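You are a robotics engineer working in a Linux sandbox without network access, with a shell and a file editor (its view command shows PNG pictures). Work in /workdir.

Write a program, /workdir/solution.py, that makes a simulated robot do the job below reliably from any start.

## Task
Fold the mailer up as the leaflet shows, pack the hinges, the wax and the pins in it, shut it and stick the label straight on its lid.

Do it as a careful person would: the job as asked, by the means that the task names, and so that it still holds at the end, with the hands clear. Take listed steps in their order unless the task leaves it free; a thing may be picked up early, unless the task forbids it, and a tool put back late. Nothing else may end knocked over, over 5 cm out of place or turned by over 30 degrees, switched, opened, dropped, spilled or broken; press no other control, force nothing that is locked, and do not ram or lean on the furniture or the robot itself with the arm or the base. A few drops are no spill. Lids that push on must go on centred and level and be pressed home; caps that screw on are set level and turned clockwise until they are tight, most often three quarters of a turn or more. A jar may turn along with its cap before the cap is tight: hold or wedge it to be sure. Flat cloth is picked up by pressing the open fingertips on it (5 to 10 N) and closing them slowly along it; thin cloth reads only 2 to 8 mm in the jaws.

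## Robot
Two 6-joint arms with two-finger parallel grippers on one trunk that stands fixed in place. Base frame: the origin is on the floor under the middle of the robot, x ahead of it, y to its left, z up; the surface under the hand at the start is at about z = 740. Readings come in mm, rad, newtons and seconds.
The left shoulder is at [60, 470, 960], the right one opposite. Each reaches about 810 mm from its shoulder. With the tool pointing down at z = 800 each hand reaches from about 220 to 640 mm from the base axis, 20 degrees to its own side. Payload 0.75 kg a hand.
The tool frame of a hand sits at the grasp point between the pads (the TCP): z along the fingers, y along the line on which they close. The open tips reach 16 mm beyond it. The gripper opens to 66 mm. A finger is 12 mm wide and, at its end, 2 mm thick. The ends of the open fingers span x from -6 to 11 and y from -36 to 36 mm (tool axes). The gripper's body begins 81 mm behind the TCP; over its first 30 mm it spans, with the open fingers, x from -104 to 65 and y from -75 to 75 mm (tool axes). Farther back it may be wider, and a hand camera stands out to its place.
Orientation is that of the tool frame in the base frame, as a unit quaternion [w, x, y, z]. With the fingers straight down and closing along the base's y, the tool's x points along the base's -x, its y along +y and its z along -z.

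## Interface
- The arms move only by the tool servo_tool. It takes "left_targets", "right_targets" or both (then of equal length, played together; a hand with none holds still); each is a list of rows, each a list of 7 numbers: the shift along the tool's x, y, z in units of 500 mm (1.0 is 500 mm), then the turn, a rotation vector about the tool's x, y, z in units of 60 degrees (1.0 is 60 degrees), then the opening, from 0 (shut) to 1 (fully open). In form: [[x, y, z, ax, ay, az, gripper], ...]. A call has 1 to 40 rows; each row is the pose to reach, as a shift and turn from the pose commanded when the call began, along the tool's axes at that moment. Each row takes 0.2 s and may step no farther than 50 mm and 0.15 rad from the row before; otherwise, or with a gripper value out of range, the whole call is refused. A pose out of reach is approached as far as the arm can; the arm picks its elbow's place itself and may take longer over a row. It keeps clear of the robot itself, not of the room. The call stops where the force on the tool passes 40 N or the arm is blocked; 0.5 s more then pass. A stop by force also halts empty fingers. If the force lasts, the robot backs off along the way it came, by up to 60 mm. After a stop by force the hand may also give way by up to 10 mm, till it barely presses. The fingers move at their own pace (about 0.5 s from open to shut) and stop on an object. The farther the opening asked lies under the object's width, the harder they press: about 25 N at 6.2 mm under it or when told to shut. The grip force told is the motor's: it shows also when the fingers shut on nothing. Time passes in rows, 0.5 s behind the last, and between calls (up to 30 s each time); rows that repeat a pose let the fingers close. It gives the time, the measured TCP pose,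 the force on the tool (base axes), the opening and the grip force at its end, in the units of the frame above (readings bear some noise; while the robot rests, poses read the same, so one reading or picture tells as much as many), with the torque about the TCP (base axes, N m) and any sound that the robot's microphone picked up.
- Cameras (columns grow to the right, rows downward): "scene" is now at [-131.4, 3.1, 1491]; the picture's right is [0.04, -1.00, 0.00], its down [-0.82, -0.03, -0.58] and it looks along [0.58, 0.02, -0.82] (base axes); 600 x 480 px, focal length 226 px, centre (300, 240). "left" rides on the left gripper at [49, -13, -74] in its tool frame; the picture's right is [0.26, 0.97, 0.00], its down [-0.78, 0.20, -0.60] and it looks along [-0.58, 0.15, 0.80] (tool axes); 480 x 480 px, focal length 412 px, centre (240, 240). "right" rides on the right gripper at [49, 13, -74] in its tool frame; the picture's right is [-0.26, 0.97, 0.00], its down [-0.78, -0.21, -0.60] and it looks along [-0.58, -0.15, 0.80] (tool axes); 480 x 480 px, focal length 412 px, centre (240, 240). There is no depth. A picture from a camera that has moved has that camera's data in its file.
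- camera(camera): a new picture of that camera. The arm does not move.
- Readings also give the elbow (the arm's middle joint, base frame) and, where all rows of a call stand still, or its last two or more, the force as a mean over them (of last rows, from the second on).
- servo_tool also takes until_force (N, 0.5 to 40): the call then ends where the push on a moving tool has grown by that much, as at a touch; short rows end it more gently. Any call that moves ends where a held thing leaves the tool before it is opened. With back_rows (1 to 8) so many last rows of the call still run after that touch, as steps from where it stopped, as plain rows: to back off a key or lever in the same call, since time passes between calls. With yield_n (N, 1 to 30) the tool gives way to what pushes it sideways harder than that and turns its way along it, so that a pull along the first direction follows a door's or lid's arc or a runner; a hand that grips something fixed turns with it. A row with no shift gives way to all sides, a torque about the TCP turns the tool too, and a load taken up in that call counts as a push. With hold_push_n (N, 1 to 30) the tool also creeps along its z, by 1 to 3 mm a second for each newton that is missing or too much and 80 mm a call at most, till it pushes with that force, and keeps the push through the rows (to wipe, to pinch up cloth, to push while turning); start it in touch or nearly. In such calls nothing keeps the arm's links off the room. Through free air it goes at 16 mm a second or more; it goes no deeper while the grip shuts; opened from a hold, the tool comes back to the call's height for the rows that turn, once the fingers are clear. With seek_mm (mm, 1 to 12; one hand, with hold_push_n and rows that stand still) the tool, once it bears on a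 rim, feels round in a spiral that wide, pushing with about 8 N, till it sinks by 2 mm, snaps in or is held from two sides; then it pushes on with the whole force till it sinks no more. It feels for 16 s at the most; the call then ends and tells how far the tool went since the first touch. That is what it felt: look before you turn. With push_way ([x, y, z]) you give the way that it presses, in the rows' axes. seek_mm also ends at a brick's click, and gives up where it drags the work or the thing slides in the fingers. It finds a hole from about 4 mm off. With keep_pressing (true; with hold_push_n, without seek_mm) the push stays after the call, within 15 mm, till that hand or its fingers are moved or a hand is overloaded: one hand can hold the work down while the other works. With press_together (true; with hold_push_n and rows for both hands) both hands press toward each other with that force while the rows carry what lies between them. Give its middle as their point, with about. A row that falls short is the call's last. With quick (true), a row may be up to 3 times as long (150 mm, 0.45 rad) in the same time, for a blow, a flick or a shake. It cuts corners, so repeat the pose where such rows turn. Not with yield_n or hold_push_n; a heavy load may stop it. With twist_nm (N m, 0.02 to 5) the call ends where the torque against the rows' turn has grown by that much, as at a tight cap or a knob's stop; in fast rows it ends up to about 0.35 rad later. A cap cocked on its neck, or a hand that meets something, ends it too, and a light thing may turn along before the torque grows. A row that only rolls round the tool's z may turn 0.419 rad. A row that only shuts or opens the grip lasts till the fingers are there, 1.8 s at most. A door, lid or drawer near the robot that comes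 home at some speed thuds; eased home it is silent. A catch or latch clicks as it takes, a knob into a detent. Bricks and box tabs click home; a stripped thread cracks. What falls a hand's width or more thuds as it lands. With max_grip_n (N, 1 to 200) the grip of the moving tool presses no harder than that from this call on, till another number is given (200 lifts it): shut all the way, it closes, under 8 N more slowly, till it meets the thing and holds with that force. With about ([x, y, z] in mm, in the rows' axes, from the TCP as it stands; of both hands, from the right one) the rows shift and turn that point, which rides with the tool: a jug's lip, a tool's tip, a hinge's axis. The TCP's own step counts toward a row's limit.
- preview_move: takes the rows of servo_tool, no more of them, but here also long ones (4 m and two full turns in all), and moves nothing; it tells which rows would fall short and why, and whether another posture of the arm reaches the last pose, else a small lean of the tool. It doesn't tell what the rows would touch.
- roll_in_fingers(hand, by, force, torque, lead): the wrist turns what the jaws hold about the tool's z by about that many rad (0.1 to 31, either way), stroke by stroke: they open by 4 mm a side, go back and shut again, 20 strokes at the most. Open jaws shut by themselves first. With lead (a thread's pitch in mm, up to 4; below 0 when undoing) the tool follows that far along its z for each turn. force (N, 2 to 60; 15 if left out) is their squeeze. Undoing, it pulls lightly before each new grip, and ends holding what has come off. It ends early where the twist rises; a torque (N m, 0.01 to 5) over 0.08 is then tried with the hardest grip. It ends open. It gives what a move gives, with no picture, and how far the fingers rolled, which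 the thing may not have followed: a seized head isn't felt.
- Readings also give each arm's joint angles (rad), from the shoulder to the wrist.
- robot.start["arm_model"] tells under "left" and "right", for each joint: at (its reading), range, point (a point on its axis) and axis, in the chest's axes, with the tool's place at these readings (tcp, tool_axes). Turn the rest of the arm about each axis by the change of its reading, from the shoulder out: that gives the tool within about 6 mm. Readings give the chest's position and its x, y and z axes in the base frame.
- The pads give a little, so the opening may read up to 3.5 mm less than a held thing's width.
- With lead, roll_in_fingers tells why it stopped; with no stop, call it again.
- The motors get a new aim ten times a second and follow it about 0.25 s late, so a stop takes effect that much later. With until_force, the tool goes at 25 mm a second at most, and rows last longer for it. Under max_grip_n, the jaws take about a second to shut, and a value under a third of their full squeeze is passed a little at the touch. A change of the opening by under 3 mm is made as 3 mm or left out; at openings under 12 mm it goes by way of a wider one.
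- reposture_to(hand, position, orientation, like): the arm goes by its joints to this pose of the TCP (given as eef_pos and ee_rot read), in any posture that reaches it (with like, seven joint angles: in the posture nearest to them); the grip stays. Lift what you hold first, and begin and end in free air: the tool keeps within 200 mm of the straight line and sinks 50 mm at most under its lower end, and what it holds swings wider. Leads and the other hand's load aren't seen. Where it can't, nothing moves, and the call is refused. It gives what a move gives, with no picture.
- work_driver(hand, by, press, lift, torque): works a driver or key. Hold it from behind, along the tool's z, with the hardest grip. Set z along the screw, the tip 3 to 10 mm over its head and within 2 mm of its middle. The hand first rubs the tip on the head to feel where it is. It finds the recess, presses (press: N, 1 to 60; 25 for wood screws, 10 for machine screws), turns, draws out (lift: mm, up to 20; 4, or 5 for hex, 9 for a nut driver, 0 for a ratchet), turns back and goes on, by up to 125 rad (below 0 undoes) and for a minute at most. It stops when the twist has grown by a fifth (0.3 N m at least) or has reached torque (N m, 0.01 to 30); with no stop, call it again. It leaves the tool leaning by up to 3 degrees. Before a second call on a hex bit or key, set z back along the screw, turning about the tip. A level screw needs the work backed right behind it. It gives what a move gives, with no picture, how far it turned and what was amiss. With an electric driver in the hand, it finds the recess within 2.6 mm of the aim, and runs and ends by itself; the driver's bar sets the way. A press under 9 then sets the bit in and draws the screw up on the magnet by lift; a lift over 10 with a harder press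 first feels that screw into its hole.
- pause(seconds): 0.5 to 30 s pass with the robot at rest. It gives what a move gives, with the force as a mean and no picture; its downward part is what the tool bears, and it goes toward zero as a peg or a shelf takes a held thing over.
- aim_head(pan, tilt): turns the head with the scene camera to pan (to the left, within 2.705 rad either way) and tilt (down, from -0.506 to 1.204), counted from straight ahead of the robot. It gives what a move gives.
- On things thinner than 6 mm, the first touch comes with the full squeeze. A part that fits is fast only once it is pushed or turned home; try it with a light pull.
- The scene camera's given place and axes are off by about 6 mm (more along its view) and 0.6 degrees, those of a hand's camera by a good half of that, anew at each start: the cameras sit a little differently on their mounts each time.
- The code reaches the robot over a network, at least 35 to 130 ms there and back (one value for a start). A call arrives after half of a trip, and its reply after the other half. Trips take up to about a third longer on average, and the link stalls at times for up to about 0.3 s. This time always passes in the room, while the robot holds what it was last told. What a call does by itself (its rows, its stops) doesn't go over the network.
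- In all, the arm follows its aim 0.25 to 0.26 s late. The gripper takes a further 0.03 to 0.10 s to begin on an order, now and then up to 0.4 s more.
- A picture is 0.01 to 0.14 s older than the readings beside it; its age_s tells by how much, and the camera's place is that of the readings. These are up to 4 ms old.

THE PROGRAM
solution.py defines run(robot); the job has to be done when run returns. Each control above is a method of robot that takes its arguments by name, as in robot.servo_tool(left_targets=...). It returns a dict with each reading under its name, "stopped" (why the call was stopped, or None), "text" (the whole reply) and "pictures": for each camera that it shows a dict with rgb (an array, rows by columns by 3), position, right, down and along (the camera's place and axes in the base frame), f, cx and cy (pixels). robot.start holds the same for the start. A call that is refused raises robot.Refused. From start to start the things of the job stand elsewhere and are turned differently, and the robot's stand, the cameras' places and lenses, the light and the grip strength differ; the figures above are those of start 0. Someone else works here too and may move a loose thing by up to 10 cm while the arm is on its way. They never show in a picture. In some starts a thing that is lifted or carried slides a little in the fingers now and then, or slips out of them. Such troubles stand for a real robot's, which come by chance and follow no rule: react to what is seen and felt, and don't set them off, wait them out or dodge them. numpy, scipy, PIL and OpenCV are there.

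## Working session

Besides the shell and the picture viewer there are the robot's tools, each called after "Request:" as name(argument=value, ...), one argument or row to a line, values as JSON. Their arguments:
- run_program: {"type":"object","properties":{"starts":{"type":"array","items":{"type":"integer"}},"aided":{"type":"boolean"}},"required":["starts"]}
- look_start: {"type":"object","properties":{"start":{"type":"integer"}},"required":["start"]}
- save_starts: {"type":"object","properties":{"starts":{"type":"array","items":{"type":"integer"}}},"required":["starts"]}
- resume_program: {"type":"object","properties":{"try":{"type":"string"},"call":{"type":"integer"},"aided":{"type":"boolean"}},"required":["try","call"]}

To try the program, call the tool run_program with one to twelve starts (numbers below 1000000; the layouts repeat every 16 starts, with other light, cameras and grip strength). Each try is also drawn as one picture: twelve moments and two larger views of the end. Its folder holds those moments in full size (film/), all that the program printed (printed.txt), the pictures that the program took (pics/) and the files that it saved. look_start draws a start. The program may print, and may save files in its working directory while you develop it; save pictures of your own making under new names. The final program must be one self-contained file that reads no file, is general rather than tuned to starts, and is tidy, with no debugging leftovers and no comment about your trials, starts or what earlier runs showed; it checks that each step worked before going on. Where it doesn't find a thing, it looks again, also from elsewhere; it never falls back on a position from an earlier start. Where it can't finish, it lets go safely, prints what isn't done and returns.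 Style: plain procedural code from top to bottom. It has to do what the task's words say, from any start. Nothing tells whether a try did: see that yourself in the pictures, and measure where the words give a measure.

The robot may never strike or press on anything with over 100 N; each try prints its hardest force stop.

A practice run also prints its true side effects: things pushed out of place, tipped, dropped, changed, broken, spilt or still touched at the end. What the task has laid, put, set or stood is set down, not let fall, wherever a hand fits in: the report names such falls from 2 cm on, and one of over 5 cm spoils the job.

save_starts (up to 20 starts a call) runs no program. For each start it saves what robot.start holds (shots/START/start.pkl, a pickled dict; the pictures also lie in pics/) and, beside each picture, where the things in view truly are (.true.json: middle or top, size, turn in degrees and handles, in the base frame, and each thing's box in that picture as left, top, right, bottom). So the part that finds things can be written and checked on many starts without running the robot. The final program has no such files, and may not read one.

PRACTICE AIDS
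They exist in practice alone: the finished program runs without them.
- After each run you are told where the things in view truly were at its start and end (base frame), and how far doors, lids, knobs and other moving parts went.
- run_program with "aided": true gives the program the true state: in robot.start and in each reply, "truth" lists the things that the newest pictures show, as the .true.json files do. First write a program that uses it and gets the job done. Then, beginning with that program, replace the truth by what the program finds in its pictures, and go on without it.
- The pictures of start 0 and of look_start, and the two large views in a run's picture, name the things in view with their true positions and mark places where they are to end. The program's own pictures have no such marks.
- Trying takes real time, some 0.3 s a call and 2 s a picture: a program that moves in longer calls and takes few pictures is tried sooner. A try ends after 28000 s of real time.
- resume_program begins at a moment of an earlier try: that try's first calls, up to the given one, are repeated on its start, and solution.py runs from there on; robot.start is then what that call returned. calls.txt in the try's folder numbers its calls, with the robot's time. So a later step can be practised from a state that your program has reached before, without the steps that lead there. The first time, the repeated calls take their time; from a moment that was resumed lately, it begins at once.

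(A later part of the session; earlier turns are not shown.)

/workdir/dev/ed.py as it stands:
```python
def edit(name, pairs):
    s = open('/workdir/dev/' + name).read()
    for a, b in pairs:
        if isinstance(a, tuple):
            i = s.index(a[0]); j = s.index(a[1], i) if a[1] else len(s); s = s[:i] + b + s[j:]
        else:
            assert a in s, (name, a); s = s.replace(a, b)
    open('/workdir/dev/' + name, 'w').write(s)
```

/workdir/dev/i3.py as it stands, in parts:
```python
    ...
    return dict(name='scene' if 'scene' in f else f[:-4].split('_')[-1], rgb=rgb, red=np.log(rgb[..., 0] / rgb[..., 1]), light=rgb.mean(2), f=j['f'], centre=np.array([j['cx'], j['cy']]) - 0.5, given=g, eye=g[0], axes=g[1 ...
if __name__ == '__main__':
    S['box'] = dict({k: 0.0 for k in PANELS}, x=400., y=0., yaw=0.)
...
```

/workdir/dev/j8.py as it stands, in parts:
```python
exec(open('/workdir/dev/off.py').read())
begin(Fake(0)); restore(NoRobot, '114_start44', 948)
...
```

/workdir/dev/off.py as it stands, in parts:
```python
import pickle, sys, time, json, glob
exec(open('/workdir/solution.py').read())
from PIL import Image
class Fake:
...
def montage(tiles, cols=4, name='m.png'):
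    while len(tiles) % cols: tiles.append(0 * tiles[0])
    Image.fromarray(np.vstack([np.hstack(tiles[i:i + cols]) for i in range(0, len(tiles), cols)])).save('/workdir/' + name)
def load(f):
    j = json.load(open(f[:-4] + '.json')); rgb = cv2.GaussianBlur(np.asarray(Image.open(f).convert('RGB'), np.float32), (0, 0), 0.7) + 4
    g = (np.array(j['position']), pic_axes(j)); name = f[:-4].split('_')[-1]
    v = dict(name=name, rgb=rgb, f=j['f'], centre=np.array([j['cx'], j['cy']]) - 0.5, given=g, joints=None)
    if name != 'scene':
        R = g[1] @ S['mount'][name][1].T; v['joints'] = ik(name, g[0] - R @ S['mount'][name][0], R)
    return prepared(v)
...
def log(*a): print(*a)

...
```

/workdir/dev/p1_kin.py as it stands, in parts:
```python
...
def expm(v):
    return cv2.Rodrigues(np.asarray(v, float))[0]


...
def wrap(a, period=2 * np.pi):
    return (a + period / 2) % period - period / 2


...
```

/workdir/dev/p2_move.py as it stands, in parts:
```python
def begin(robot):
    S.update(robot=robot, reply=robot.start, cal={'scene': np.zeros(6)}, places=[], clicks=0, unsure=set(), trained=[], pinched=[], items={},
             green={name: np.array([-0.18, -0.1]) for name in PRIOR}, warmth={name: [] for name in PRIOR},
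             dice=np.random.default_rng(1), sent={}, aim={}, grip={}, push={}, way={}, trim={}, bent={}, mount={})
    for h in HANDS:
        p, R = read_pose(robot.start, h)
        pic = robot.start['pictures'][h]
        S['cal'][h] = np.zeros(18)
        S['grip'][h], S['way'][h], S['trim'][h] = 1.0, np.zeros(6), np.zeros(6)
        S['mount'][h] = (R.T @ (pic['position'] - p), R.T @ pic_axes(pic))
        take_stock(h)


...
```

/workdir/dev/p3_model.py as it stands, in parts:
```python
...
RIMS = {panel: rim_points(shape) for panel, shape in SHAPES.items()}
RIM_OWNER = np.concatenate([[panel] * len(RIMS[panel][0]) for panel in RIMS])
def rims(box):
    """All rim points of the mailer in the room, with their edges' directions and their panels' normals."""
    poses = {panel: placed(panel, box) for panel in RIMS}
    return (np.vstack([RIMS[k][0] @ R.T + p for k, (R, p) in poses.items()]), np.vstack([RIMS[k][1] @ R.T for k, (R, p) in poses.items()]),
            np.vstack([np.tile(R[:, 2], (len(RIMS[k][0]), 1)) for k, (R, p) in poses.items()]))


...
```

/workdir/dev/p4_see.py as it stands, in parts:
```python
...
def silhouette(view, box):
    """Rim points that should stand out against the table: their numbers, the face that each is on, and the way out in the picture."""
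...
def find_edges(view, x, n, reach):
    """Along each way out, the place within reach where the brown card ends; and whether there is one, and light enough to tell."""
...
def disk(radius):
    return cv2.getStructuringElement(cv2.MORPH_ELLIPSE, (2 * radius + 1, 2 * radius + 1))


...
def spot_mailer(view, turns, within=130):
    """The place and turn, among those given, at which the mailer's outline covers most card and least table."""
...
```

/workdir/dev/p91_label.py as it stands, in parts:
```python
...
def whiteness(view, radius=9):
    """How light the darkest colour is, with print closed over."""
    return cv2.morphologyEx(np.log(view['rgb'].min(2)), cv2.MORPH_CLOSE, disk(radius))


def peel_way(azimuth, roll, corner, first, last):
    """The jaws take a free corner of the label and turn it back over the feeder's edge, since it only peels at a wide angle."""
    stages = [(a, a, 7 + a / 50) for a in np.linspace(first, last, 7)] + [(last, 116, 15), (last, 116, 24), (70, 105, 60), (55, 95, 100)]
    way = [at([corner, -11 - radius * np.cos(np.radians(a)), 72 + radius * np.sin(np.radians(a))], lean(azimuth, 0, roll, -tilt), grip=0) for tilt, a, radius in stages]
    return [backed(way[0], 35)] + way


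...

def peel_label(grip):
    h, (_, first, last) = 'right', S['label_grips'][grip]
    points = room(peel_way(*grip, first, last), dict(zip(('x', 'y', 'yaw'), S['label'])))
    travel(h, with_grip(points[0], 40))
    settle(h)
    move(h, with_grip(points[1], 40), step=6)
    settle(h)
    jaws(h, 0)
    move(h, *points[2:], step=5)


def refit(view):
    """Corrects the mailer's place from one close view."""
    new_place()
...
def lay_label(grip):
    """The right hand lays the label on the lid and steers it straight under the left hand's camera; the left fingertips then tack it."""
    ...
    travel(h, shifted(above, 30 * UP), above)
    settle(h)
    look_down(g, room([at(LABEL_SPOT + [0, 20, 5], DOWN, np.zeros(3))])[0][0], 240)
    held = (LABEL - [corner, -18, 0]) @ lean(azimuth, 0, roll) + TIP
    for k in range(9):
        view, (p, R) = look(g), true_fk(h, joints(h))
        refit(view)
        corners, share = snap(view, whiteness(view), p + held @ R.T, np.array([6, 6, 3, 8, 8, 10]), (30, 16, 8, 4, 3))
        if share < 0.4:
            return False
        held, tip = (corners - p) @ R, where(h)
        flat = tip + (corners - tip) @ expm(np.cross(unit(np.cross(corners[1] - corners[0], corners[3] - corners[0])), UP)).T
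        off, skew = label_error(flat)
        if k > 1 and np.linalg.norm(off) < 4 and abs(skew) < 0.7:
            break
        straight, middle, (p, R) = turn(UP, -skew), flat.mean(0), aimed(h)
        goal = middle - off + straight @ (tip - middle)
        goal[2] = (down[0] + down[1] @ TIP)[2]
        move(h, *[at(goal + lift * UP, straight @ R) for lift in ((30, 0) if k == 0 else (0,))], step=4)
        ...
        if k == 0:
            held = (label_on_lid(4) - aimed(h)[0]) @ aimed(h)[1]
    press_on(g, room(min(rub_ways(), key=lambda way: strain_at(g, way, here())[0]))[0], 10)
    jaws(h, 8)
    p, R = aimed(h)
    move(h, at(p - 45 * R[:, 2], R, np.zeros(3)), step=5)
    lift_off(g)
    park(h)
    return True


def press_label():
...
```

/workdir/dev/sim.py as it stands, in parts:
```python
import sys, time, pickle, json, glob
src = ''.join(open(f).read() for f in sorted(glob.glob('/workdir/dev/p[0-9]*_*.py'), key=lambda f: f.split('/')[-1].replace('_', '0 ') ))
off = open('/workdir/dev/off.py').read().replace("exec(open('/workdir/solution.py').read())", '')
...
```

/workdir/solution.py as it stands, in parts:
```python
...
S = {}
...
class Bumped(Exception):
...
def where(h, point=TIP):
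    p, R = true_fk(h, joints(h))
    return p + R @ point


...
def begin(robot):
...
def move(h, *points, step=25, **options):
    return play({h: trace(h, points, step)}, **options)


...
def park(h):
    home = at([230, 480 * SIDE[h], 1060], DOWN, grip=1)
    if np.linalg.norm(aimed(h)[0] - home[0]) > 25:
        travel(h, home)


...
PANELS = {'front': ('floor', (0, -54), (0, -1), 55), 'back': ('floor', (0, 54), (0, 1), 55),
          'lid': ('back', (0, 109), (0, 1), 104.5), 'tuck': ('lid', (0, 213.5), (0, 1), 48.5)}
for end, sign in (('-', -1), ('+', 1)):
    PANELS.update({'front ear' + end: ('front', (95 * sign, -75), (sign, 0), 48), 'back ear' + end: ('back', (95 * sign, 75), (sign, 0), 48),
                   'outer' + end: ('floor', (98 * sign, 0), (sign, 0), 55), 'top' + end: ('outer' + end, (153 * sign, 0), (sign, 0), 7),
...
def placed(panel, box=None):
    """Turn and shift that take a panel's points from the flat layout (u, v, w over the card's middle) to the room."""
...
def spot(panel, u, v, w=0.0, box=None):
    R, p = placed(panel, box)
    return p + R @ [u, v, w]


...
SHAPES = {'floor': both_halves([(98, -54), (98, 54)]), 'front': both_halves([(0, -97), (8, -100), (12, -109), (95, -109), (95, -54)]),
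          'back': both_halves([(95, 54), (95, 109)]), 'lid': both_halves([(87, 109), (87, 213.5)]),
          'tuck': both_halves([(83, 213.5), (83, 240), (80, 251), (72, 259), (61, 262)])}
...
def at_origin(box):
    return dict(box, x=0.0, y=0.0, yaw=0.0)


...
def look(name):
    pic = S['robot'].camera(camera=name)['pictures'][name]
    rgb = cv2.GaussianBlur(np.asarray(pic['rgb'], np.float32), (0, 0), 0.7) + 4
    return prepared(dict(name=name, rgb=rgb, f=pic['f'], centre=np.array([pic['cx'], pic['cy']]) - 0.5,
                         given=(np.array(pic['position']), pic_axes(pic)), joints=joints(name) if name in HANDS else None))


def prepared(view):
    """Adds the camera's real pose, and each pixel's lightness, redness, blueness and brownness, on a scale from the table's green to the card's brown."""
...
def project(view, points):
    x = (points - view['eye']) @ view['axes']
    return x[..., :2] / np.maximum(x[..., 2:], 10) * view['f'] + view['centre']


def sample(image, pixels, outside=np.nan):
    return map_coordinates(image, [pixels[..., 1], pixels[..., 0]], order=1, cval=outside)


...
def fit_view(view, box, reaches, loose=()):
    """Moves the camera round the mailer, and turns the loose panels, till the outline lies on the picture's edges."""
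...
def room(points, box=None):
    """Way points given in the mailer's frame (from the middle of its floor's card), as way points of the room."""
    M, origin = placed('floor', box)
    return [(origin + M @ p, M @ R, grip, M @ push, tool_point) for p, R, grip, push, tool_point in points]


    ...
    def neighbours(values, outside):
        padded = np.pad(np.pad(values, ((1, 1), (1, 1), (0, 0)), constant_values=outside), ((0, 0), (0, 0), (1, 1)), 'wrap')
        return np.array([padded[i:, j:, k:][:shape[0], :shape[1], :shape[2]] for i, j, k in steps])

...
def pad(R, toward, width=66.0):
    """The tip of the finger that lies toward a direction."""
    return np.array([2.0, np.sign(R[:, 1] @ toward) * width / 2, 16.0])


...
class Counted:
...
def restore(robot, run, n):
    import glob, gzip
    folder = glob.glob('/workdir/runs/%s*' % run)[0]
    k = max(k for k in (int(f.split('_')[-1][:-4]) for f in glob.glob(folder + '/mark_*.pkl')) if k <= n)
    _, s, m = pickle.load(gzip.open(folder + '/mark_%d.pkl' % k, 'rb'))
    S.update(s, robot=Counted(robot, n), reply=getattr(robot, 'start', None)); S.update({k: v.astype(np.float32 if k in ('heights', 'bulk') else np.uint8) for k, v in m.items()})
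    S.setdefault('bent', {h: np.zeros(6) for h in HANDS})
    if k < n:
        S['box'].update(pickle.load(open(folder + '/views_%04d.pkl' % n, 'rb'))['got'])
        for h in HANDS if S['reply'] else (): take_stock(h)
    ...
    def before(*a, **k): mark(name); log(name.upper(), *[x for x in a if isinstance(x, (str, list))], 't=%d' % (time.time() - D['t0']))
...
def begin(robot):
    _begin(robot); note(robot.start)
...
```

View /workdir/m.png

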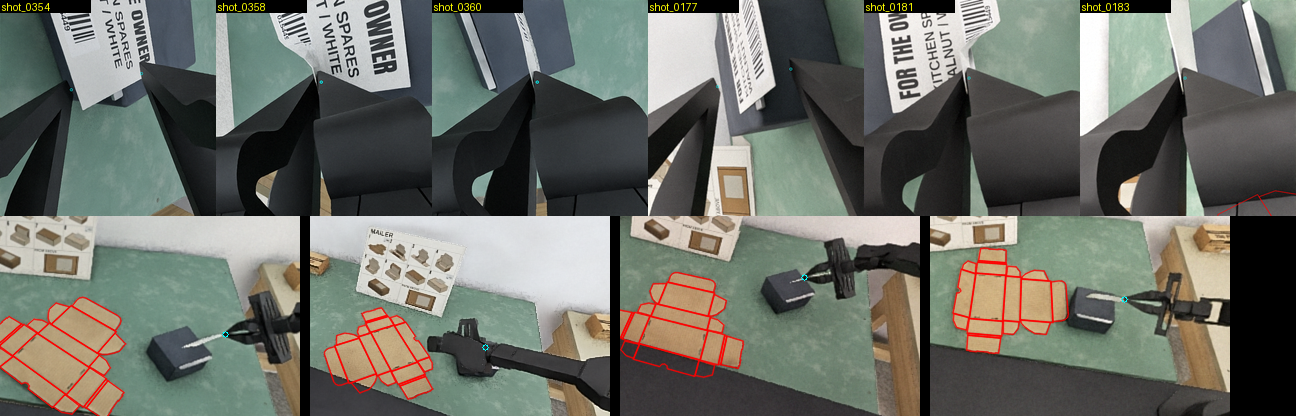

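```bash
cd /workdir/dev; cat > e1.py <<'EOF'
from ed import edit
edit('p91_label.py', [
("""def peel_label(grip):
    h, (_, first, last) = 'right', S['label_grips'][grip]
    points = room(peel_way(*grip, first, last), dict(zip(('x', 'y', 'yaw'), S['label'])))
""", '''def peel_label(grip):
    """Peels the label off, and tells whether the dark feeder shows where it was."""
    h, (_, first, last), feeder = 'right', S['label_grips'][grip], dict(zip(('x', 'y', 'yaw'), S['label']))
    points = room(peel_way(*grip, first, last), feeder)
'''),
("""    move(h, *points[2:], step=5)
""", """    move(h, *points[2:], step=5)
    view = look(h)
    bed = project(view, np.array([spot('floor', u, v, 73.5, feeder) for u in range(-30, 31, 10) for v in (5, 15, 25)]))
    return np.mean(sample(whiteness(view), bed, 0) > np.log(view['level'])) < 0.5
"""),
("""        if share < 0.4:
            return False
""", """        corners = corners if share > 0.4 else p + held @ R.T
"""),
("""    park(h)
    return True
""", """    park(h)
"""),
("""            peel_label(grip)
            lay_label(grip)
""", """            if peel_label(grip):
                lay_label(grip)
"""),
])
EOF
python e1.py
cat > p45_shape.py <<'EOF'


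SPANS = {'front': (0, 110), 'back': (0, 110), 'lid': (-60, 95), 'tuck': (-5, 115), 'ear': (-60, 110), 'outer': (0, 95), 'top': (-3, 100), 'inner': (-3, 115), 'wing': (-15, 110)}
BENDS = [{'back': 1, 'lid': -1}, {'back': 1}, {'lid': 1}, {'lid': 1, 'tuck': -1}, {'tuck': 1}, {'front': 1}]
for end in '-+':
    BENDS += [{'outer' + end: 1}, {'outer' + end: 1, 'inner' + end: -1}, {'top' + end: 1, 'inner' + end: -1}] + [{panel + end: 1} for panel in ('inner', 'back ear', 'front ear', 'wing')]


def coarse(view):
    """The view at half its size, with what speaks for card or table at each pixel, and for an edge between neighbours."""
    red, blue, light = (cv2.resize(view[k], None, fx=0.5, fy=0.5, interpolation=cv2.INTER_AREA) for k in ('red', 'blue', 'light'))
    card = np.clip((2 * red - blue - 0.45) / 0.2, -1, 1) * (light > 35)
    card *= np.where(card > 0, (blue < 0) & (red > 0.12), (red < 0.15) & (np.abs(blue) < 0.15))
    small = dict(view, f=view['f'] / 2, centre=(view['centre'] - 0.5) / 2, card=card, shade=np.log(light))
    small['rays'] = np.dstack([(np.indices(card.shape)[::-1].transpose(1, 2, 0) - small['centre']) / small['f'], np.ones(card.shape)]).astype(np.float32)
    small['steps'] = [(cv2.GaussianBlur(np.minimum(np.abs(np.diff(small['shade'], axis=k)) / PAR['cap'], 1), (0, 0), PAR['blur']) - PAR['g0']) * np.delete(card > 0, 0, k) for k in (0, 1)]
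    return small


def paint(view, box, panels, under=None):
    """Pictures of which panel shows at each pixel, and how near it is, with some panels added to those painted before."""
    number, nearness = (picture.copy() for picture in under) if under else (np.zeros(view['card'].shape, np.uint8), np.zeros(view['card'].shape, np.float32))
    for panel in panels:
        R, p = placed(panel, box)
        corners = np.array([np.c_[SHAPES[panel], np.full(len(SHAPES[panel]), w)] for w in (-0.8, 0.8)]) @ R.T + p
        pixels, depths = np.clip(project(view, corners), -999, 999), (corners - view['eye']) @ view['axes'][:, 2]
        (x0, y0), (x1, y1) = np.maximum(pixels.min((0, 1)), 0).astype(int), np.maximum(pixels.max((0, 1)) + 2, 0).astype(int)
        part = np.s_[y0:y1, x0:x1]
        if number[part].size:
            mask = np.zeros_like(number[part])
            for face in pixels:
                cv2.fillPoly(mask, [np.round((face - [x0, y0]) * 16).astype(np.int32)], 1, shift=4)
            near = mask * np.clip(view['rays'][part] @ np.float32(view['axes'].T @ R[:, 2] / (R[:, 2] @ (p - view['eye']))), 1 / depths.max(), 1 / depths.min())
            number[part][near > nearness[part]] = 1 + list(SHAPES).index(panel)
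            np.maximum(nearness[part], near, out=nearness[part])
    return number, nearness


def likeness(view, number):
    """How well a painting fits: card on card, each panel evenly lit, and edges between the panels."""
    inside = number > 0
    card, shade, panel = view['card'][inside], view['shade'][inside], number[inside]
    weight = np.maximum(card, 0)
    means = np.bincount(panel, weight * shade, 1) / (np.bincount(panel, weight, 1) + 1e-6)
    uneven = weight @ np.minimum(np.abs(shade - means[panel]) / PAR['c'], 1)
    return card.sum() - PAR['lam'] * uneven + PAR['mu'] * sum(step[np.diff(number, axis=k) != 0].sum() for k, step in enumerate(view['steps']))


def lineage(panel):
    return [panel] + (lineage(PANELS[panel][0]) if panel in PANELS else [])


def bend_to_fit(views, shape, expected, reaches):
    """Turns one crease or pair of creases after another to the angle that fits the views best. Gives the angles and how well they fit."""
    for bend in BENDS:
        moving = [panel for panel in SHAPES if set(lineage(panel)) & set(bend)]
        rests = [paint(view, shape, [panel for panel in SHAPES if panel not in moving]) for view in views]

        def merit(box):
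            doubt = sum(np.log1p(((box[panel] - expected[panel]) / PAR['sig']) ** 2) for panel in PANELS)
            return sum(likeness(view, paint(view, box, moving, rest)[0]) for view, rest in zip(views, rests)) - PAR['prior'] * doubt

        for turns in reaches:
            boxes = [dict(shape, **{panel: shape[panel] + turn * way for panel, way in bend.items()}) for turn in turns]
            boxes = [box for box in boxes if all(box[k] == shape[k] or SPANS[k.strip('-+').split()[-1]][0] <= box[k] <= SPANS[k.strip('-+').split()[-1]][1] for k in bend)]
            best, shape = max(((merit(box), box) for box in boxes), key=lambda option: option[0])
    return shape, best
EOF
cat > est.py <<'EOF'
import os; os.environ['OMP_NUM_THREADS'] = os.environ['OPENBLAS_NUM_THREADS'] = '1'
import sys, glob, pickle, gzip, time
src = ''.join(open(f).read() for f in sorted(glob.glob('/workdir/dev/p[0-9]*_*.py'), key=lambda f: f.split('/')[-1].replace('_', '0 ')))
PAR = dict(cap=0.12, blur=0.7, g0=0.25, c=0.25, lam=0.8, mu=3.0, sig=10, prior=12)
exec(src); exec(open('/workdir/dev/off.py').read().replace("exec(open('/workdir/solution.py').read())", ''))
cv2.setNumThreads(1); np.set_printoptions(precision=1, suppress=True, linewidth=200)
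begin(Fake(0))
SHORT = lambda k: k.replace('front ', 'f').replace('back ', 'b').replace('outer', 'o').replace('inner', 'i').replace('top', 't').replace('wing', 'w').replace('ear', 'e')
def case(f):
    d = pickle.load(open(f, 'rb')); folder = os.path.dirname(f); n = int(f[-8:-4])
    marks = sorted(int(x.split('_')[-1][:-4]) for x in glob.glob(folder + '/mark_*.pkl'))
    s = pickle.load(gzip.open(folder + '/mark_%d.pkl' % max([m for m in marks if m <= n] or marks[:1]), 'rb'))[1]
    S.update(green=s['green'], warmth=s['warmth'], cal=d['cal'], mount=d['mount'], items=d['items'], places=[], box=dict(d['prior']))
    views = [prepared(dict(v, rgb=cv2.GaussianBlur(cv2.imdecode(v['jpg'], 1).astype(np.float32), (0, 0), 0.7) + 4)) for v in d['views']]
    return d, views
EOF
cat > j9.py <<'EOF'
exec(open('/workdir/dev/est.py').read())
fs = sorted(glob.glob('/workdir/runs/114_start36/views_*.pkl')); print(len(fs), len(glob.glob('/workdir/runs/114_*/views_*.pkl')), len(glob.glob('/workdir/runs/11[0-35]_*/views_*.pkl')))
tiles = []
for f in (fs[9], fs[14], fs[-3]):
    d, views = case(f); box = d['got']
    for v in views[:1]:
        fit = fit_view(v, box, (8, 4, 3)); c = coarse(dict(v, eye=fit['eye'], axes=fit['axes']))
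        t = time.time(); n, _ = paint(c, at_origin(box), SHAPES); t1 = time.time(); likeness(c, n); print(t1 - t, time.time() - t1)
        g = lambda a: np.dstack([np.clip(a, 0, 255)] * 3).astype(np.uint8)
        tiles += [v['rgb'][::2, ::2].clip(0, 255).astype(np.uint8), g(128 + 127 * c['card']), g(n * 14.), g(255 * (np.pad(c['steps'][0], ((0, 1), (0, 0))) + np.pad(c['steps'][1], ((0, 0), (0, 1))) + 0.5) / 1.5)]
montage(tiles, 4)
EOF
python j9.py
```

```text
38 293 422
0.0022313594818115234 0.0005369186401367188
0.004953861236572266 0.0009021759033203125
0.0022919178009033203 0.0003609657287597656
```

View /workdir/m.png

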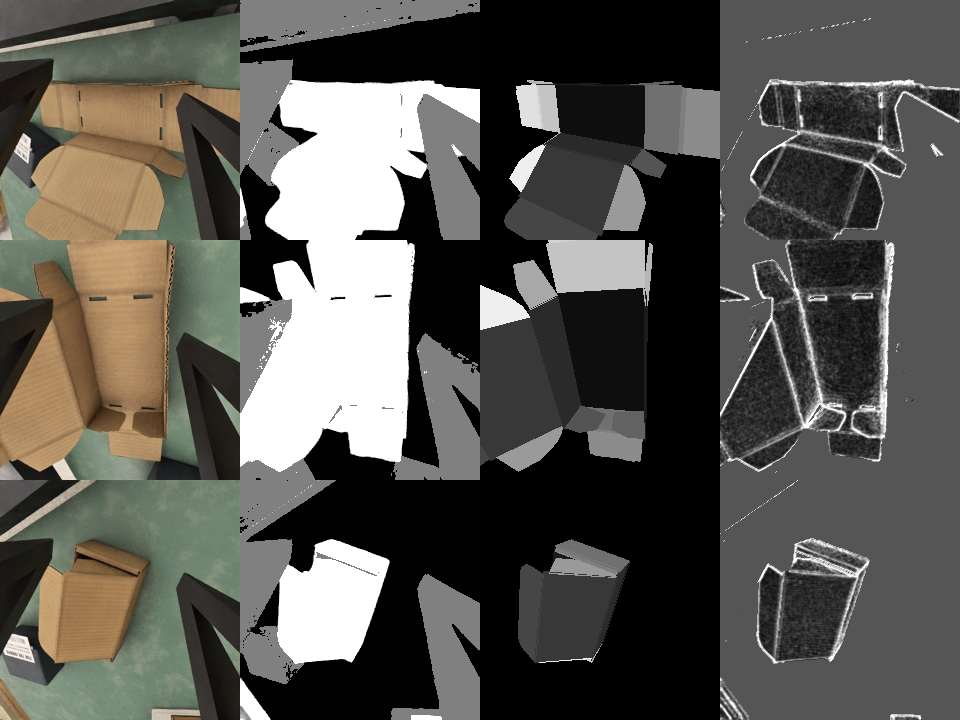

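```bash
cd /workdir/dev; cat > p45_shape.py <<'EOF'


SPANS = {'front': (0, 110), 'back': (0, 110), 'lid': (-60, 95), 'tuck': (-5, 115), 'ear': (-60, 110), 'outer': (0, 95), 'top': (-3, 100), 'inner': (-3, 115), 'wing': (-15, 110)}
BENDS = [{'back': 1, 'lid': -1}, {'back': 1}, {'lid': 1}, {'lid': 1, 'tuck': -2}, {'tuck': 1}, {'front': 1}]
for end in '-+':
    BENDS += [{'outer' + end: 1}, {'outer' + end: 1, 'inner' + end: -2}, {'top' + end: 1, 'inner' + end: -1}] + [{panel + end: 1} for panel in ('inner', 'back ear', 'front ear', 'wing')]
FINGER = np.array([(x, y, z) for xs, ys, z in (((-8, 13), (31, 38), 18), ((-25, 29), (30, 60), -48)) for x in xs for y in ys], float)


def lens(h):
    """A hand's camera at half its size: each pixel's ray, and whether it passes the open fingers."""
    pic, (eye, axes) = S['robot'].start['pictures'][h], S['mount'][h]
    view = dict(eye=eye, axes=axes, f=pic['f'] / 2, centre=np.array([pic['cx'], pic['cy']]) / 2 - 0.5)
    view['clear'] = np.ones(np.array(np.shape(pic['rgb'])[:2]) // 2, np.uint8)
    for side in (-1, 1):
        cv2.fillConvexPoly(view['clear'], cv2.convexHull(project(view, FINGER * [1, side, 1]).astype(np.int32)), 0)
    view['rays'] = np.dstack([(np.indices(view['clear'].shape)[::-1].transpose(1, 2, 0) - view['centre']) / view['f'], view['clear'] * 0 + 1]).astype(np.float32)
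    return view


def evidence(view):
    """What speaks for card or for table at each pixel of the half-size view, and for an edge between neighbours."""
    red, blue, light = (cv2.resize(view[k], None, fx=0.5, fy=0.5, interpolation=cv2.INTER_AREA) for k in ('red', 'blue', 'light'))
    small = dict(lens(view['name']), eye=view['eye'], axes=view['axes'], shade=np.log(light))
    card = np.clip((2 * red - blue - 0.45) / 0.2, -1, 1) * (light > 35) * small['clear']
    small['card'] = card * np.where(card > 0, (blue < 0) & (red > 0.12), (red < 0.15) & (np.abs(blue) < 0.15))
    small['steps'] = [(cv2.GaussianBlur(np.minimum(np.abs(np.diff(small['shade'], axis=k)) / PAR['cap'], 1), (0, 0), PAR['blur']) - PAR['g0']) * np.delete(card > 0, 0, k) for k in (0, 1)]
    return small


def paint(view, box, panels=SHAPES, painted=None):
    """Pictures of which panel shows at each pixel and how near it is, with some panels added to those painted before."""
    number, nearness = (picture.copy() for picture in painted) if painted else (0 * view['clear'], np.zeros(view['clear'].shape, np.float32))
    for panel in panels:
        R, p = placed(panel, box)
        corners = np.array([np.c_[SHAPES[panel], np.full(len(SHAPES[panel]), w)] for w in (-0.8, 0.8)]) @ R.T + p
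        pixels, depths = np.clip(project(view, corners), -999, 999), (corners - view['eye']) @ view['axes'][:, 2]
        (x0, y0), (x1, y1) = np.maximum(pixels.min((0, 1)), 0).astype(int), np.maximum(pixels.max((0, 1)) + 2, 0).astype(int)
        part = np.s_[y0:y1, x0:x1]
        if number[part].size:
            mask = np.zeros_like(number[part])
            for face in pixels:
                cv2.fillPoly(mask, [np.round((face - [x0, y0]) * 16).astype(np.int32)], 1, shift=4)
            near = mask * np.clip(view['rays'][part] @ np.float32(view['axes'].T @ R[:, 2] / (R[:, 2] @ (p - view['eye']))), 1 / depths.max(), 1 / depths.min())
            number[part][near > nearness[part]] = 1 + list(SHAPES).index(panel)
            np.maximum(nearness[part], near, out=nearness[part])
    return number, nearness


def likeness(view, number):
    """How well a painting fits: card on card, each panel evenly lit, and edges between the panels."""
    inside = number > 0
    card, shade, panel = view['card'][inside], view['shade'][inside], number[inside]
    weight = np.maximum(card, 0)
    means = np.bincount(panel, weight * shade, 1) / (np.bincount(panel, weight, 1) + 1e-6)
    uneven = weight @ np.minimum(np.abs(shade - means[panel]) / PAR['c'], 1)
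    return card.sum() - PAR['lam'] * uneven + PAR['mu'] * sum(step[np.diff(number, axis=k) != 0].sum() for k, step in enumerate(view['steps']))


def lineage(panel):
    return [panel] + (lineage(PANELS[panel][0]) if panel in PANELS else [])


def bend_to_fit(views, shape, guesses, turns, bends=BENDS):
    """Turns one crease or pair of creases after another to the angle that fits the views best. Gives how well they fit, and the angles."""
    for bend in bends:
        moving = [panel for panel in SHAPES if set(lineage(panel)) & set(bend)]
        rests = [paint(view, shape, [panel for panel in SHAPES if panel not in moving]) for view in views]

        def merit(box):
            doubt = sum(min(np.log1p(((box[panel] - guess[panel]) / PAR['sig']) ** 2) + k / 2 for k, guess in enumerate(guesses)) for panel in PANELS)
            return sum(likeness(view, paint(view, box, moving, rest)[0]) for view, rest in zip(views, rests)) - PAR['prior'] * doubt

        boxes = [dict(shape, **{panel: np.clip(shape[panel] + turn * way, *SPANS[panel.strip('-+').split()[-1]]) for panel, way in bend.items()}) for turn in turns]
        best, shape = max(((merit(box), box) for box in {tuple(box.values()): box for box in boxes}.values()), key=lambda option: option[0])
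    return best, shape


def line_up(views, box):
    """Shifts the mailer, turns its creases and lets each camera err a little, till its outline lies on the edges in all views."""
    keys, spread = ['x', 'y', 'yaw', *PANELS], np.r_[10, 10, 0.05, np.full(len(PANELS), PAR['loose']), np.tile(np.repeat([PAR['cam'], PAR['cam'] / 300], 3), len(views))]
    x = np.zeros(len(spread))

    def state(x):
        a = x * spread
        return ({k: box[k] + d for k, d in zip(keys, a)},
                [dict(view, eye=view['eye'] + e[:3], axes=expm(e[3:]) @ view['axes']) for view, e in zip(views, a[len(keys):].reshape(-1, 6))])

    for reach in (12, 7, 4, 3):
        now, moved = state(x)
        outlines = [silhouette(view, now) for view in moved]

        def pixels(x):
            bent, cameras = state(x)
            P, _, N = rims(bent)
            return [project(view, P[index] + face * N[index]) for view, (index, face, _) in zip(cameras, outlines)]

        edges = [find_edges(view, at_pixels, n, reach) for view, at_pixels, (_, _, n) in zip(moved, pixels(x), outlines)]

        def misses(x):
            return np.concatenate([((at_pixels - target) * n).sum(1)[found] for at_pixels, (target, found, _), (_, _, n) in zip(pixels(x), edges, outlines)])

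        miss, step = misses(x), np.zeros(len(x))
        J = np.array([misses(x + 0.05 * d) - miss for d in np.eye(len(x))]).T / 0.05
        for _ in range(8):
            weighted = J.T * PAR['w'] / (1 + ((miss + J @ step) / max(reach / 5, 0.7)) ** 2)
            step = -np.linalg.solve(weighted @ J + np.eye(len(x)), weighted @ miss + x)
        x = x + step
    return state(x)


def make_out(views, guesses):
    """The mailer's place and angles that fit the views best, searched from each guess at them."""
    small, found = [evidence(view) for view in views], []

    def aligned(box):
        box, moved = line_up(views, box)
        return box, [dict(half, eye=view['eye'], axes=view['axes']) for half, view in zip(small, moved)]

    for guess in guesses:
        S['box'] = dict(guess)
        _, x, y, yaw = max(spot_mailer(view, guess['yaw'] + np.radians(np.arange(-24, 25, 3))) for view in views)
        box, halves = aligned(dict(guess, x=x, y=y, yaw=yaw))
        found.append((*bend_to_fit(halves, box, guesses, (0, -6, 6, -12, 12)), halves))
    _, box, halves = max(found, key=lambda option: option[0])
    box, halves = aligned(bend_to_fit(halves, box, guesses, range(-120, 121, 5), [bend for bend in BENDS if len(bend) == 1])[1])
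    box, halves = aligned(bend_to_fit(halves, box, guesses, (0, -2, 2, -4, 4, -7, 7))[1])
    return box
EOF
sed -i 's/^PAR = .*/PAR = dict(cap=0.12, blur=0.7, g0=0.25, c=0.25, lam=0.8, mu=3.0, sig=10, prior=12, loose=5, cam=1.5, w=0.25)/' est.py
cat > ev.py <<'EOF'
exec(open('/workdir/dev/est.py').read())
from multiprocessing import Pool
def chain(folder):
    out, last_true, last = [], None, None
    fs = sorted(glob.glob(folder + '/views_*.pkl'))
    for i, f in enumerate(fs):
        d, views = case(f); prior = dict(d['prior']); changed = [k for k in PANELS if last_true and abs(prior[k] - last_true[k]) > 1e-6]
        if last: prior.update({k: last[k] for k in PANELS if k not in changed})
        guesses = [prior] + [dict(prior, **{k: last[k] for k in changed})] * any(abs(prior[k] - last[k]) > 25 for k in changed)
        t = time.time()
        if changed or i % SKIP == 0:
            box = make_out(views, guesses)
            out.append(dict(f=f, box=box, true=d['true'], got=d['got'], fresh=d['fresh'], changed=changed, prior=prior, t=time.time() - t))
        else: box = prior
        last, last_true = box, d['got']
    return out
SKIP = 5
for a in sys.argv[2:]: k, v = a.split('='); PAR[k] = float(v)
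if __name__ == '__main__':
    folders = sum((glob.glob('/workdir/runs/' + p) for p in sys.argv[1].split(',')), [])
    res = sum(Pool(2).map(chain, folders, 1), []); pickle.dump(res, open('/workdir/dev/ev.pkl', 'wb'))
    E = {}
    for r in res:
        for k in r['fresh']:
            if max(abs(r['true'][k]), abs(r['box'][k])) > 2: E.setdefault(k.strip('+-').split()[-1], []).append(r['box'][k] - r['true'][k])
        bad = ['%s%s %.0f/%.0f(%.0f)' % ('*' * (k in r['changed']), SHORT(k), r['box'][k], r['true'][k], r['prior'][k]) for k in r['fresh'] if abs(r['box'][k] - r['true'][k]) > (25 if k[:3] in ('top', 'inn') and r['true']['outer' + k[-1]] > 20 else 8)]
        if bad and os.environ.get('V'): print(r['f'][14:].replace('start', '').replace('/views', '')[:-4], *bad)
    print(len(res), 't %.1f' % np.mean([r['t'] for r in res]), *['%s %.1f/%.1f/%.1f' % (k, np.median(e), *np.percentile(np.abs(e), (50, 90))) for k, e in E.items()])
    P = np.array([[r['box'][k] - r['got'][k] for k in ('x', 'y', 'yaw')] for r in res]); P[:, 2] = np.degrees(wrap(P[:, 2])); print('pose', np.percentile(np.abs(P), (50, 90, 100), axis=0).tolist().__repr__()[:0], np.percentile(np.abs(P), (50, 90, 100), axis=0).round(1).tolist())
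EOF
time V=1 python ev.py 114_start36,114_start34 | cut -c1-200
```

```text
114_36_0233 *tuck -0/21(18)
114_36_0321 tuck 29/20(24) w+ -11/0(5)
114_36_0393 tuck 29/20(22)
114_36_0438 i- 1/16(19)
114_36_0630 tuck -2/20(21) i- 116/16(21)
114_36_0697 *be- 105/89(89)
114_36_0787 *be+ 110/90(89)
114_36_0897 fe- 108/90(108) be+ 110/90(110)
114_36_1057 be- 110/90(110) i- 1/94(83) be+ 110/90(110)
114_36_1131 be- 110/90(110) i- 1/94(1) fe+ 110/90(103) be+ 110/90(110) *w+ 8/91(87)
114_36_1195 i- 8/95(1) be+ 105/90(110) w+ 100/91(8)
114_36_1267 i- 34/95(8) fe+ 110/90(110) be+ 105/90(105)
114_36_1329 i- 37/95(34) fe+ 110/90(110) be+ 106/90(105) w+ 39/90(98)
114_36_1356 w- 76/91(87) fe+ 108/90(110) w+ 37/90(39)
114_34_0101 w- 9/0(0)
114_34_0255 tuck 28/18(21) w- -9/1(2)
114_34_0378 tuck -3/20(19)
114_34_0423 tuck 9/20(-3)
114_34_0493 *i- 9/18(18)
114_34_0618 tuck 41/20(20)
114_34_0705 i+ 9/18(15)
114_34_0771 *i+ 4/94(89)
114_34_0872 *fe- 110/90(89) be+ 105/90(94)
114_34_0967 fe- 108/90(110) be- 110/90(87)
114_34_1054 fe- 110/90(108)
114_34_1149 fe- 110/90(110)
114_34_1392 i+ 52/95(109)
44 t 2.2 back 0.9/0.9/2.0 lid -0.8/1.0/2.9 tuck 0.4/1.8/10.7 ear 0.7/1.3/18.7 outer 1.2/1.4/3.8 top -3.3/3.4/10.8 inner -3.4/5.1/49.0 front 1.2/1.3/2.4 wing 0.5/3.2/11.5
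pose  [[0.6, 0.5, 0.1], [1.5, 1.0, 0.2], [1.9, 1.8, 0.3]]
real	0m50.830s
user	1m38.944s
sys	0m0.240s
```

```bash
cd /workdir/dev; cat > vw.py <<'EOF'
exec(open('/workdir/dev/est.py').read())
res = pickle.load(open('/workdir/dev/ev.pkl', 'rb')); tiles = []
for a in sys.argv[1:]:
    r = next(r for r in res if r['f'].replace('start', '').replace('/views', '').endswith(a + '.pkl')); d, views = case(r['f'])
    for v in views:
        im = np.ascontiguousarray(v['rgb'].clip(0, 255).astype(np.uint8)); n = cv2.resize(paint(evidence(v), r['box'])[0], None, fx=2, fy=2, interpolation=0)
        im[1:][np.diff(n, axis=0) != 0] = (255, 0, 0); im[:, 1:][np.diff(n, axis=1) != 0] = (255, 0, 0)
        c = cv2.resize(lens(v['name'])['clear'], None, fx=2, fy=2, interpolation=0); im[:, 1:][np.diff(c, axis=1) != 0] = (0, 0, 255)
        tiles.append(cv2.resize(im, (320, 320), interpolation=cv2.INTER_AREA))
montage(tiles, 4)
EOF
python vw.py 114_36_0233 114_34_0771 114_36_1131 114_36_0321
```

```text
(no output)
```

View /workdir/m.png

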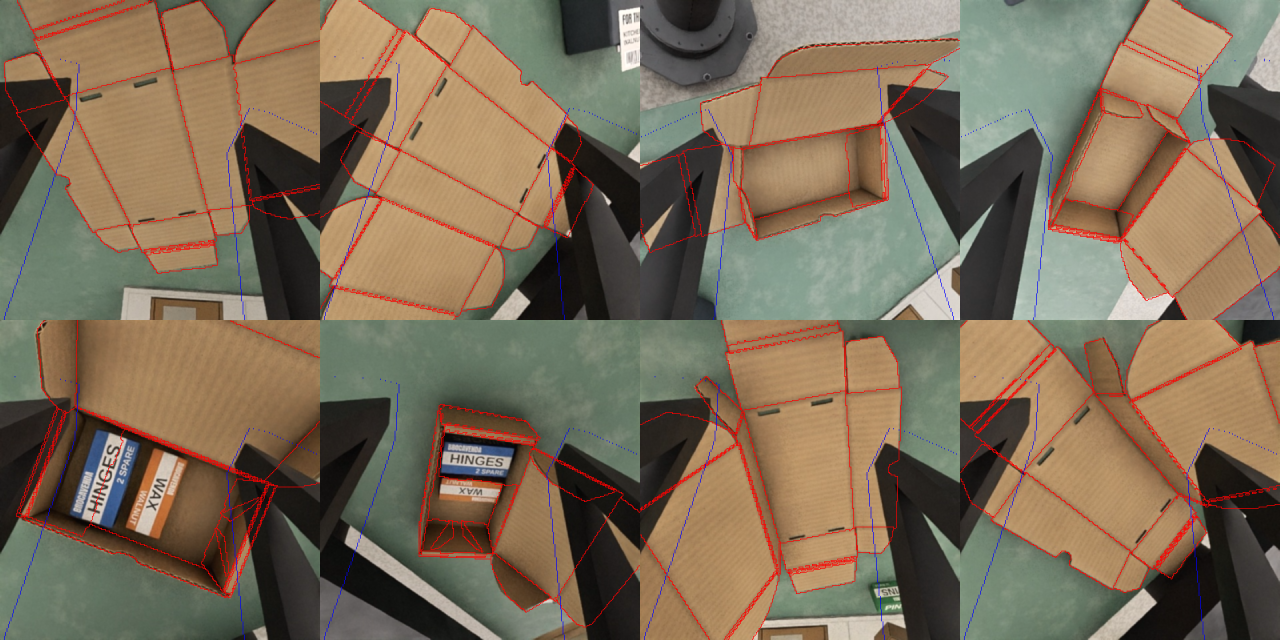

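```bash
cd /workdir/dev; cat > e1.py <<'EOF'
from ed import edit
edit('p45_shape.py', [
("(((-8, 13), (31, 38), 18), ((-25, 29), (30, 60), -48))", "(((-7, 9), (32, 38), 17), ((-25, 27), (33, 60), -48))"),
("def lineage(panel):", '''def insight(view, box):
    """For each panel: by how many pixels, summed along its rim as far as that shows, the rim moves when the panel turns a degree."""
    P, T, N = rims(box)
    arms = np.concatenate([(RIMS[k][0][:, :2] - PANELS[k][1]) @ PANELS[k][2] if k in PANELS else 0 * RIMS[k][0][:, 0] for k in RIMS])
    x, (number, nearness) = project(view, P), paint(view, box)
    along, motion = project(view, P + T) - x, project(view, P + N * np.radians(arms)[:, None]) - x
    shows = sample(view['clear'], x, 0) * (sample(nearness, x, 1) * ((P - view['eye']) @ view['axes'][:, 2]) < 1.015)
    gain = shows * np.abs(along[:, 0] * motion[:, 1] - along[:, 1] * motion[:, 0]) * np.where(sample(cv2.erode(number, disk(2)), x, 1) > 0, 0.5, 1)
    return np.array([gain[RIM_OWNER == panel].sum() for panel in PANELS])


def locked(box):
    """The panels that a side holds fast once it is rolled over and locked."""
    ends = [end for end in '-+' if box['outer' + end] > 76 and box['top' + end] + box['inner' + end] > 155]
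    return [panel + end for end in ends for panel in ('top', 'inner', 'front ear', 'back ear')]


def lineage(panel):'''),
(("def bend_to_fit", "def line_up"), '''def bend_to_fit(views, shape, guesses, turns, bends=BENDS):
    """Turns one crease or pair of creases after another to the angle that fits the views best. Gives how well they fit, and the angles."""
    angles = np.array([[guess[panel] for panel in PANELS] for guess in guesses])
    trust = np.where(np.ptp(angles, axis=0) > 0, PAR['prior'], PAR['firm'])
    for bend in [bend for bend in bends if not set(bend) & set(locked(shape))]:
        moving = [panel for panel in SHAPES if set(lineage(panel)) & set(bend)]
        rests = [paint(view, shape, [panel for panel in SHAPES if panel not in moving]) for view in views]

        def merit(box):
            doubt = np.log1p((([box[panel] for panel in PANELS] - angles) / PAR['sig']) ** 2) + np.arange(len(angles))[:, None]
            return sum(likeness(view, paint(view, box, moving, rest)[0]) for view, rest in zip(views, rests)) - trust @ doubt.min(0)

        boxes = [dict(shape, **{panel: np.clip(shape[panel] + turn * way, *SPANS[panel.strip('-+').split()[-1]]) for panel, way in bend.items()}) for turn in turns]
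        best, shape = max(((merit(box), box) for box in {tuple(box.values()): box for box in boxes}.values()), key=lambda option: option[0])
    return best, shape


'''),
("np.full(len(PANELS), PAR['loose'])", "[0.01 if panel in locked(box) else PAR['loose'] for panel in PANELS]"),
("    for guess in guesses:\n        S['box'] = dict(guess)", "    for guess in [guess for k, guess in enumerate(guesses) if k == 0 or max(abs(guess[panel] - guesses[0][panel]) for panel in PANELS) > 25]:\n        S['box'] = dict(guess)"),
])
edit('ev.py', [
("[dict(prior, **{k: last[k] for k in changed})] * any(abs(prior[k] - last[k]) > 25 for k in changed)", "[dict(prior, **{k: last[k] for k in changed})]"),
("fresh=d['fresh'],", "fresh=[k for k, g in zip(PANELS, sum(insight(evidence(v), d['got']) for v in views)) if k in d['fresh'] and g > 1.5 and k not in locked(d['got']) or k[:5] == 'outer' and k in d['fresh']],"),
("        else: box = prior", "            box = {k: box[k] if k in out[-1]['fresh'] or k not in PANELS or k in locked(box) else d['got'][k] for k in box}\n        else: box = prior"),
])
EOF
python e1.py; sed -i 's/^PAR = .*/PAR = dict(cap=0.12, blur=0.7, g0=0.25, c=0.25, lam=0.4, mu=3.0, sig=8, prior=15, firm=40, loose=4, cam=1.5, w=0.25)/' est.py
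time V=1 python ev.py 114_start3[2346],114_start4[24] | cut -c1-200
```

```text
114_33_0885 front 99/85(86) back 0/77(85) lid -47/-36(-38) *o- 45/54(45) i+ 115/17(14) w+ -12/0(-1)
114_32_0431 tuck 91/20(20)
114_32_0670 w+ -12/0(-1)
114_36_1131 *w+ 2/91(87)
114_34_0255 w- -9/1(1)
114_34_1054 *w- 105/95(87)
114_44_0691 tuck 35/21(23)
114_44_1323 front 71/91(88) *lid 70/51(86) *tuck 106/53(88) o- 32/90(90) w- 82/91(90)
114_44_1453 front 77/89(71) *lid 90/77(86)
130 t 2.0 tuck 0.8/1.4/3.9 ear 0.7/1.0/2.7 inner -2.3/2.5/5.4 front 1.1/1.2/2.9 back 0.9/1.0/2.0 lid -1.1/1.2/3.0 outer 1.8/2.0/3.5 wing 1.9/2.7/5.7 top -3.7/3.7/3.7
pose  [[0.5, 0.4, 0.1], [1.5, 1.2, 0.2], [36.2, 19.3, 0.7]]
real	2m22.069s
user	4m25.240s
sys	0m0.266s
```

```bash
cd /workdir/dev; python vw.py 114_33_0885 114_32_0431 114_44_1323 114_44_1453; grep -B12 "^1323" ../runs/114_start44/log.txt | grep -v " w " | sed 's/  */ /g' | cut -c1-150 | tail -3; grep "^ 885" ../runs/114_start33/log.txt | cut -c1-200
```

```text
1323 seen l [-5.3 -0.9 -0.7] [0.4, 1.0] (355 22 -28) front:91 back:91 lid:51 tuck:53 i-:89 w-:91 i+:92 w+:93 
1323 TUCK_IN ['lid'] t=3524
1323 by right 0.64
 885  UNSEEN l [ 103.8  524.2 -128.8] [] (291 -393 47 t14) front:85 back:77 lid:-36 tuck:20 fe-:83 be-:83 o-:54 t-:27 i-:49 fe+:83 be+?87 i+:17 
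```

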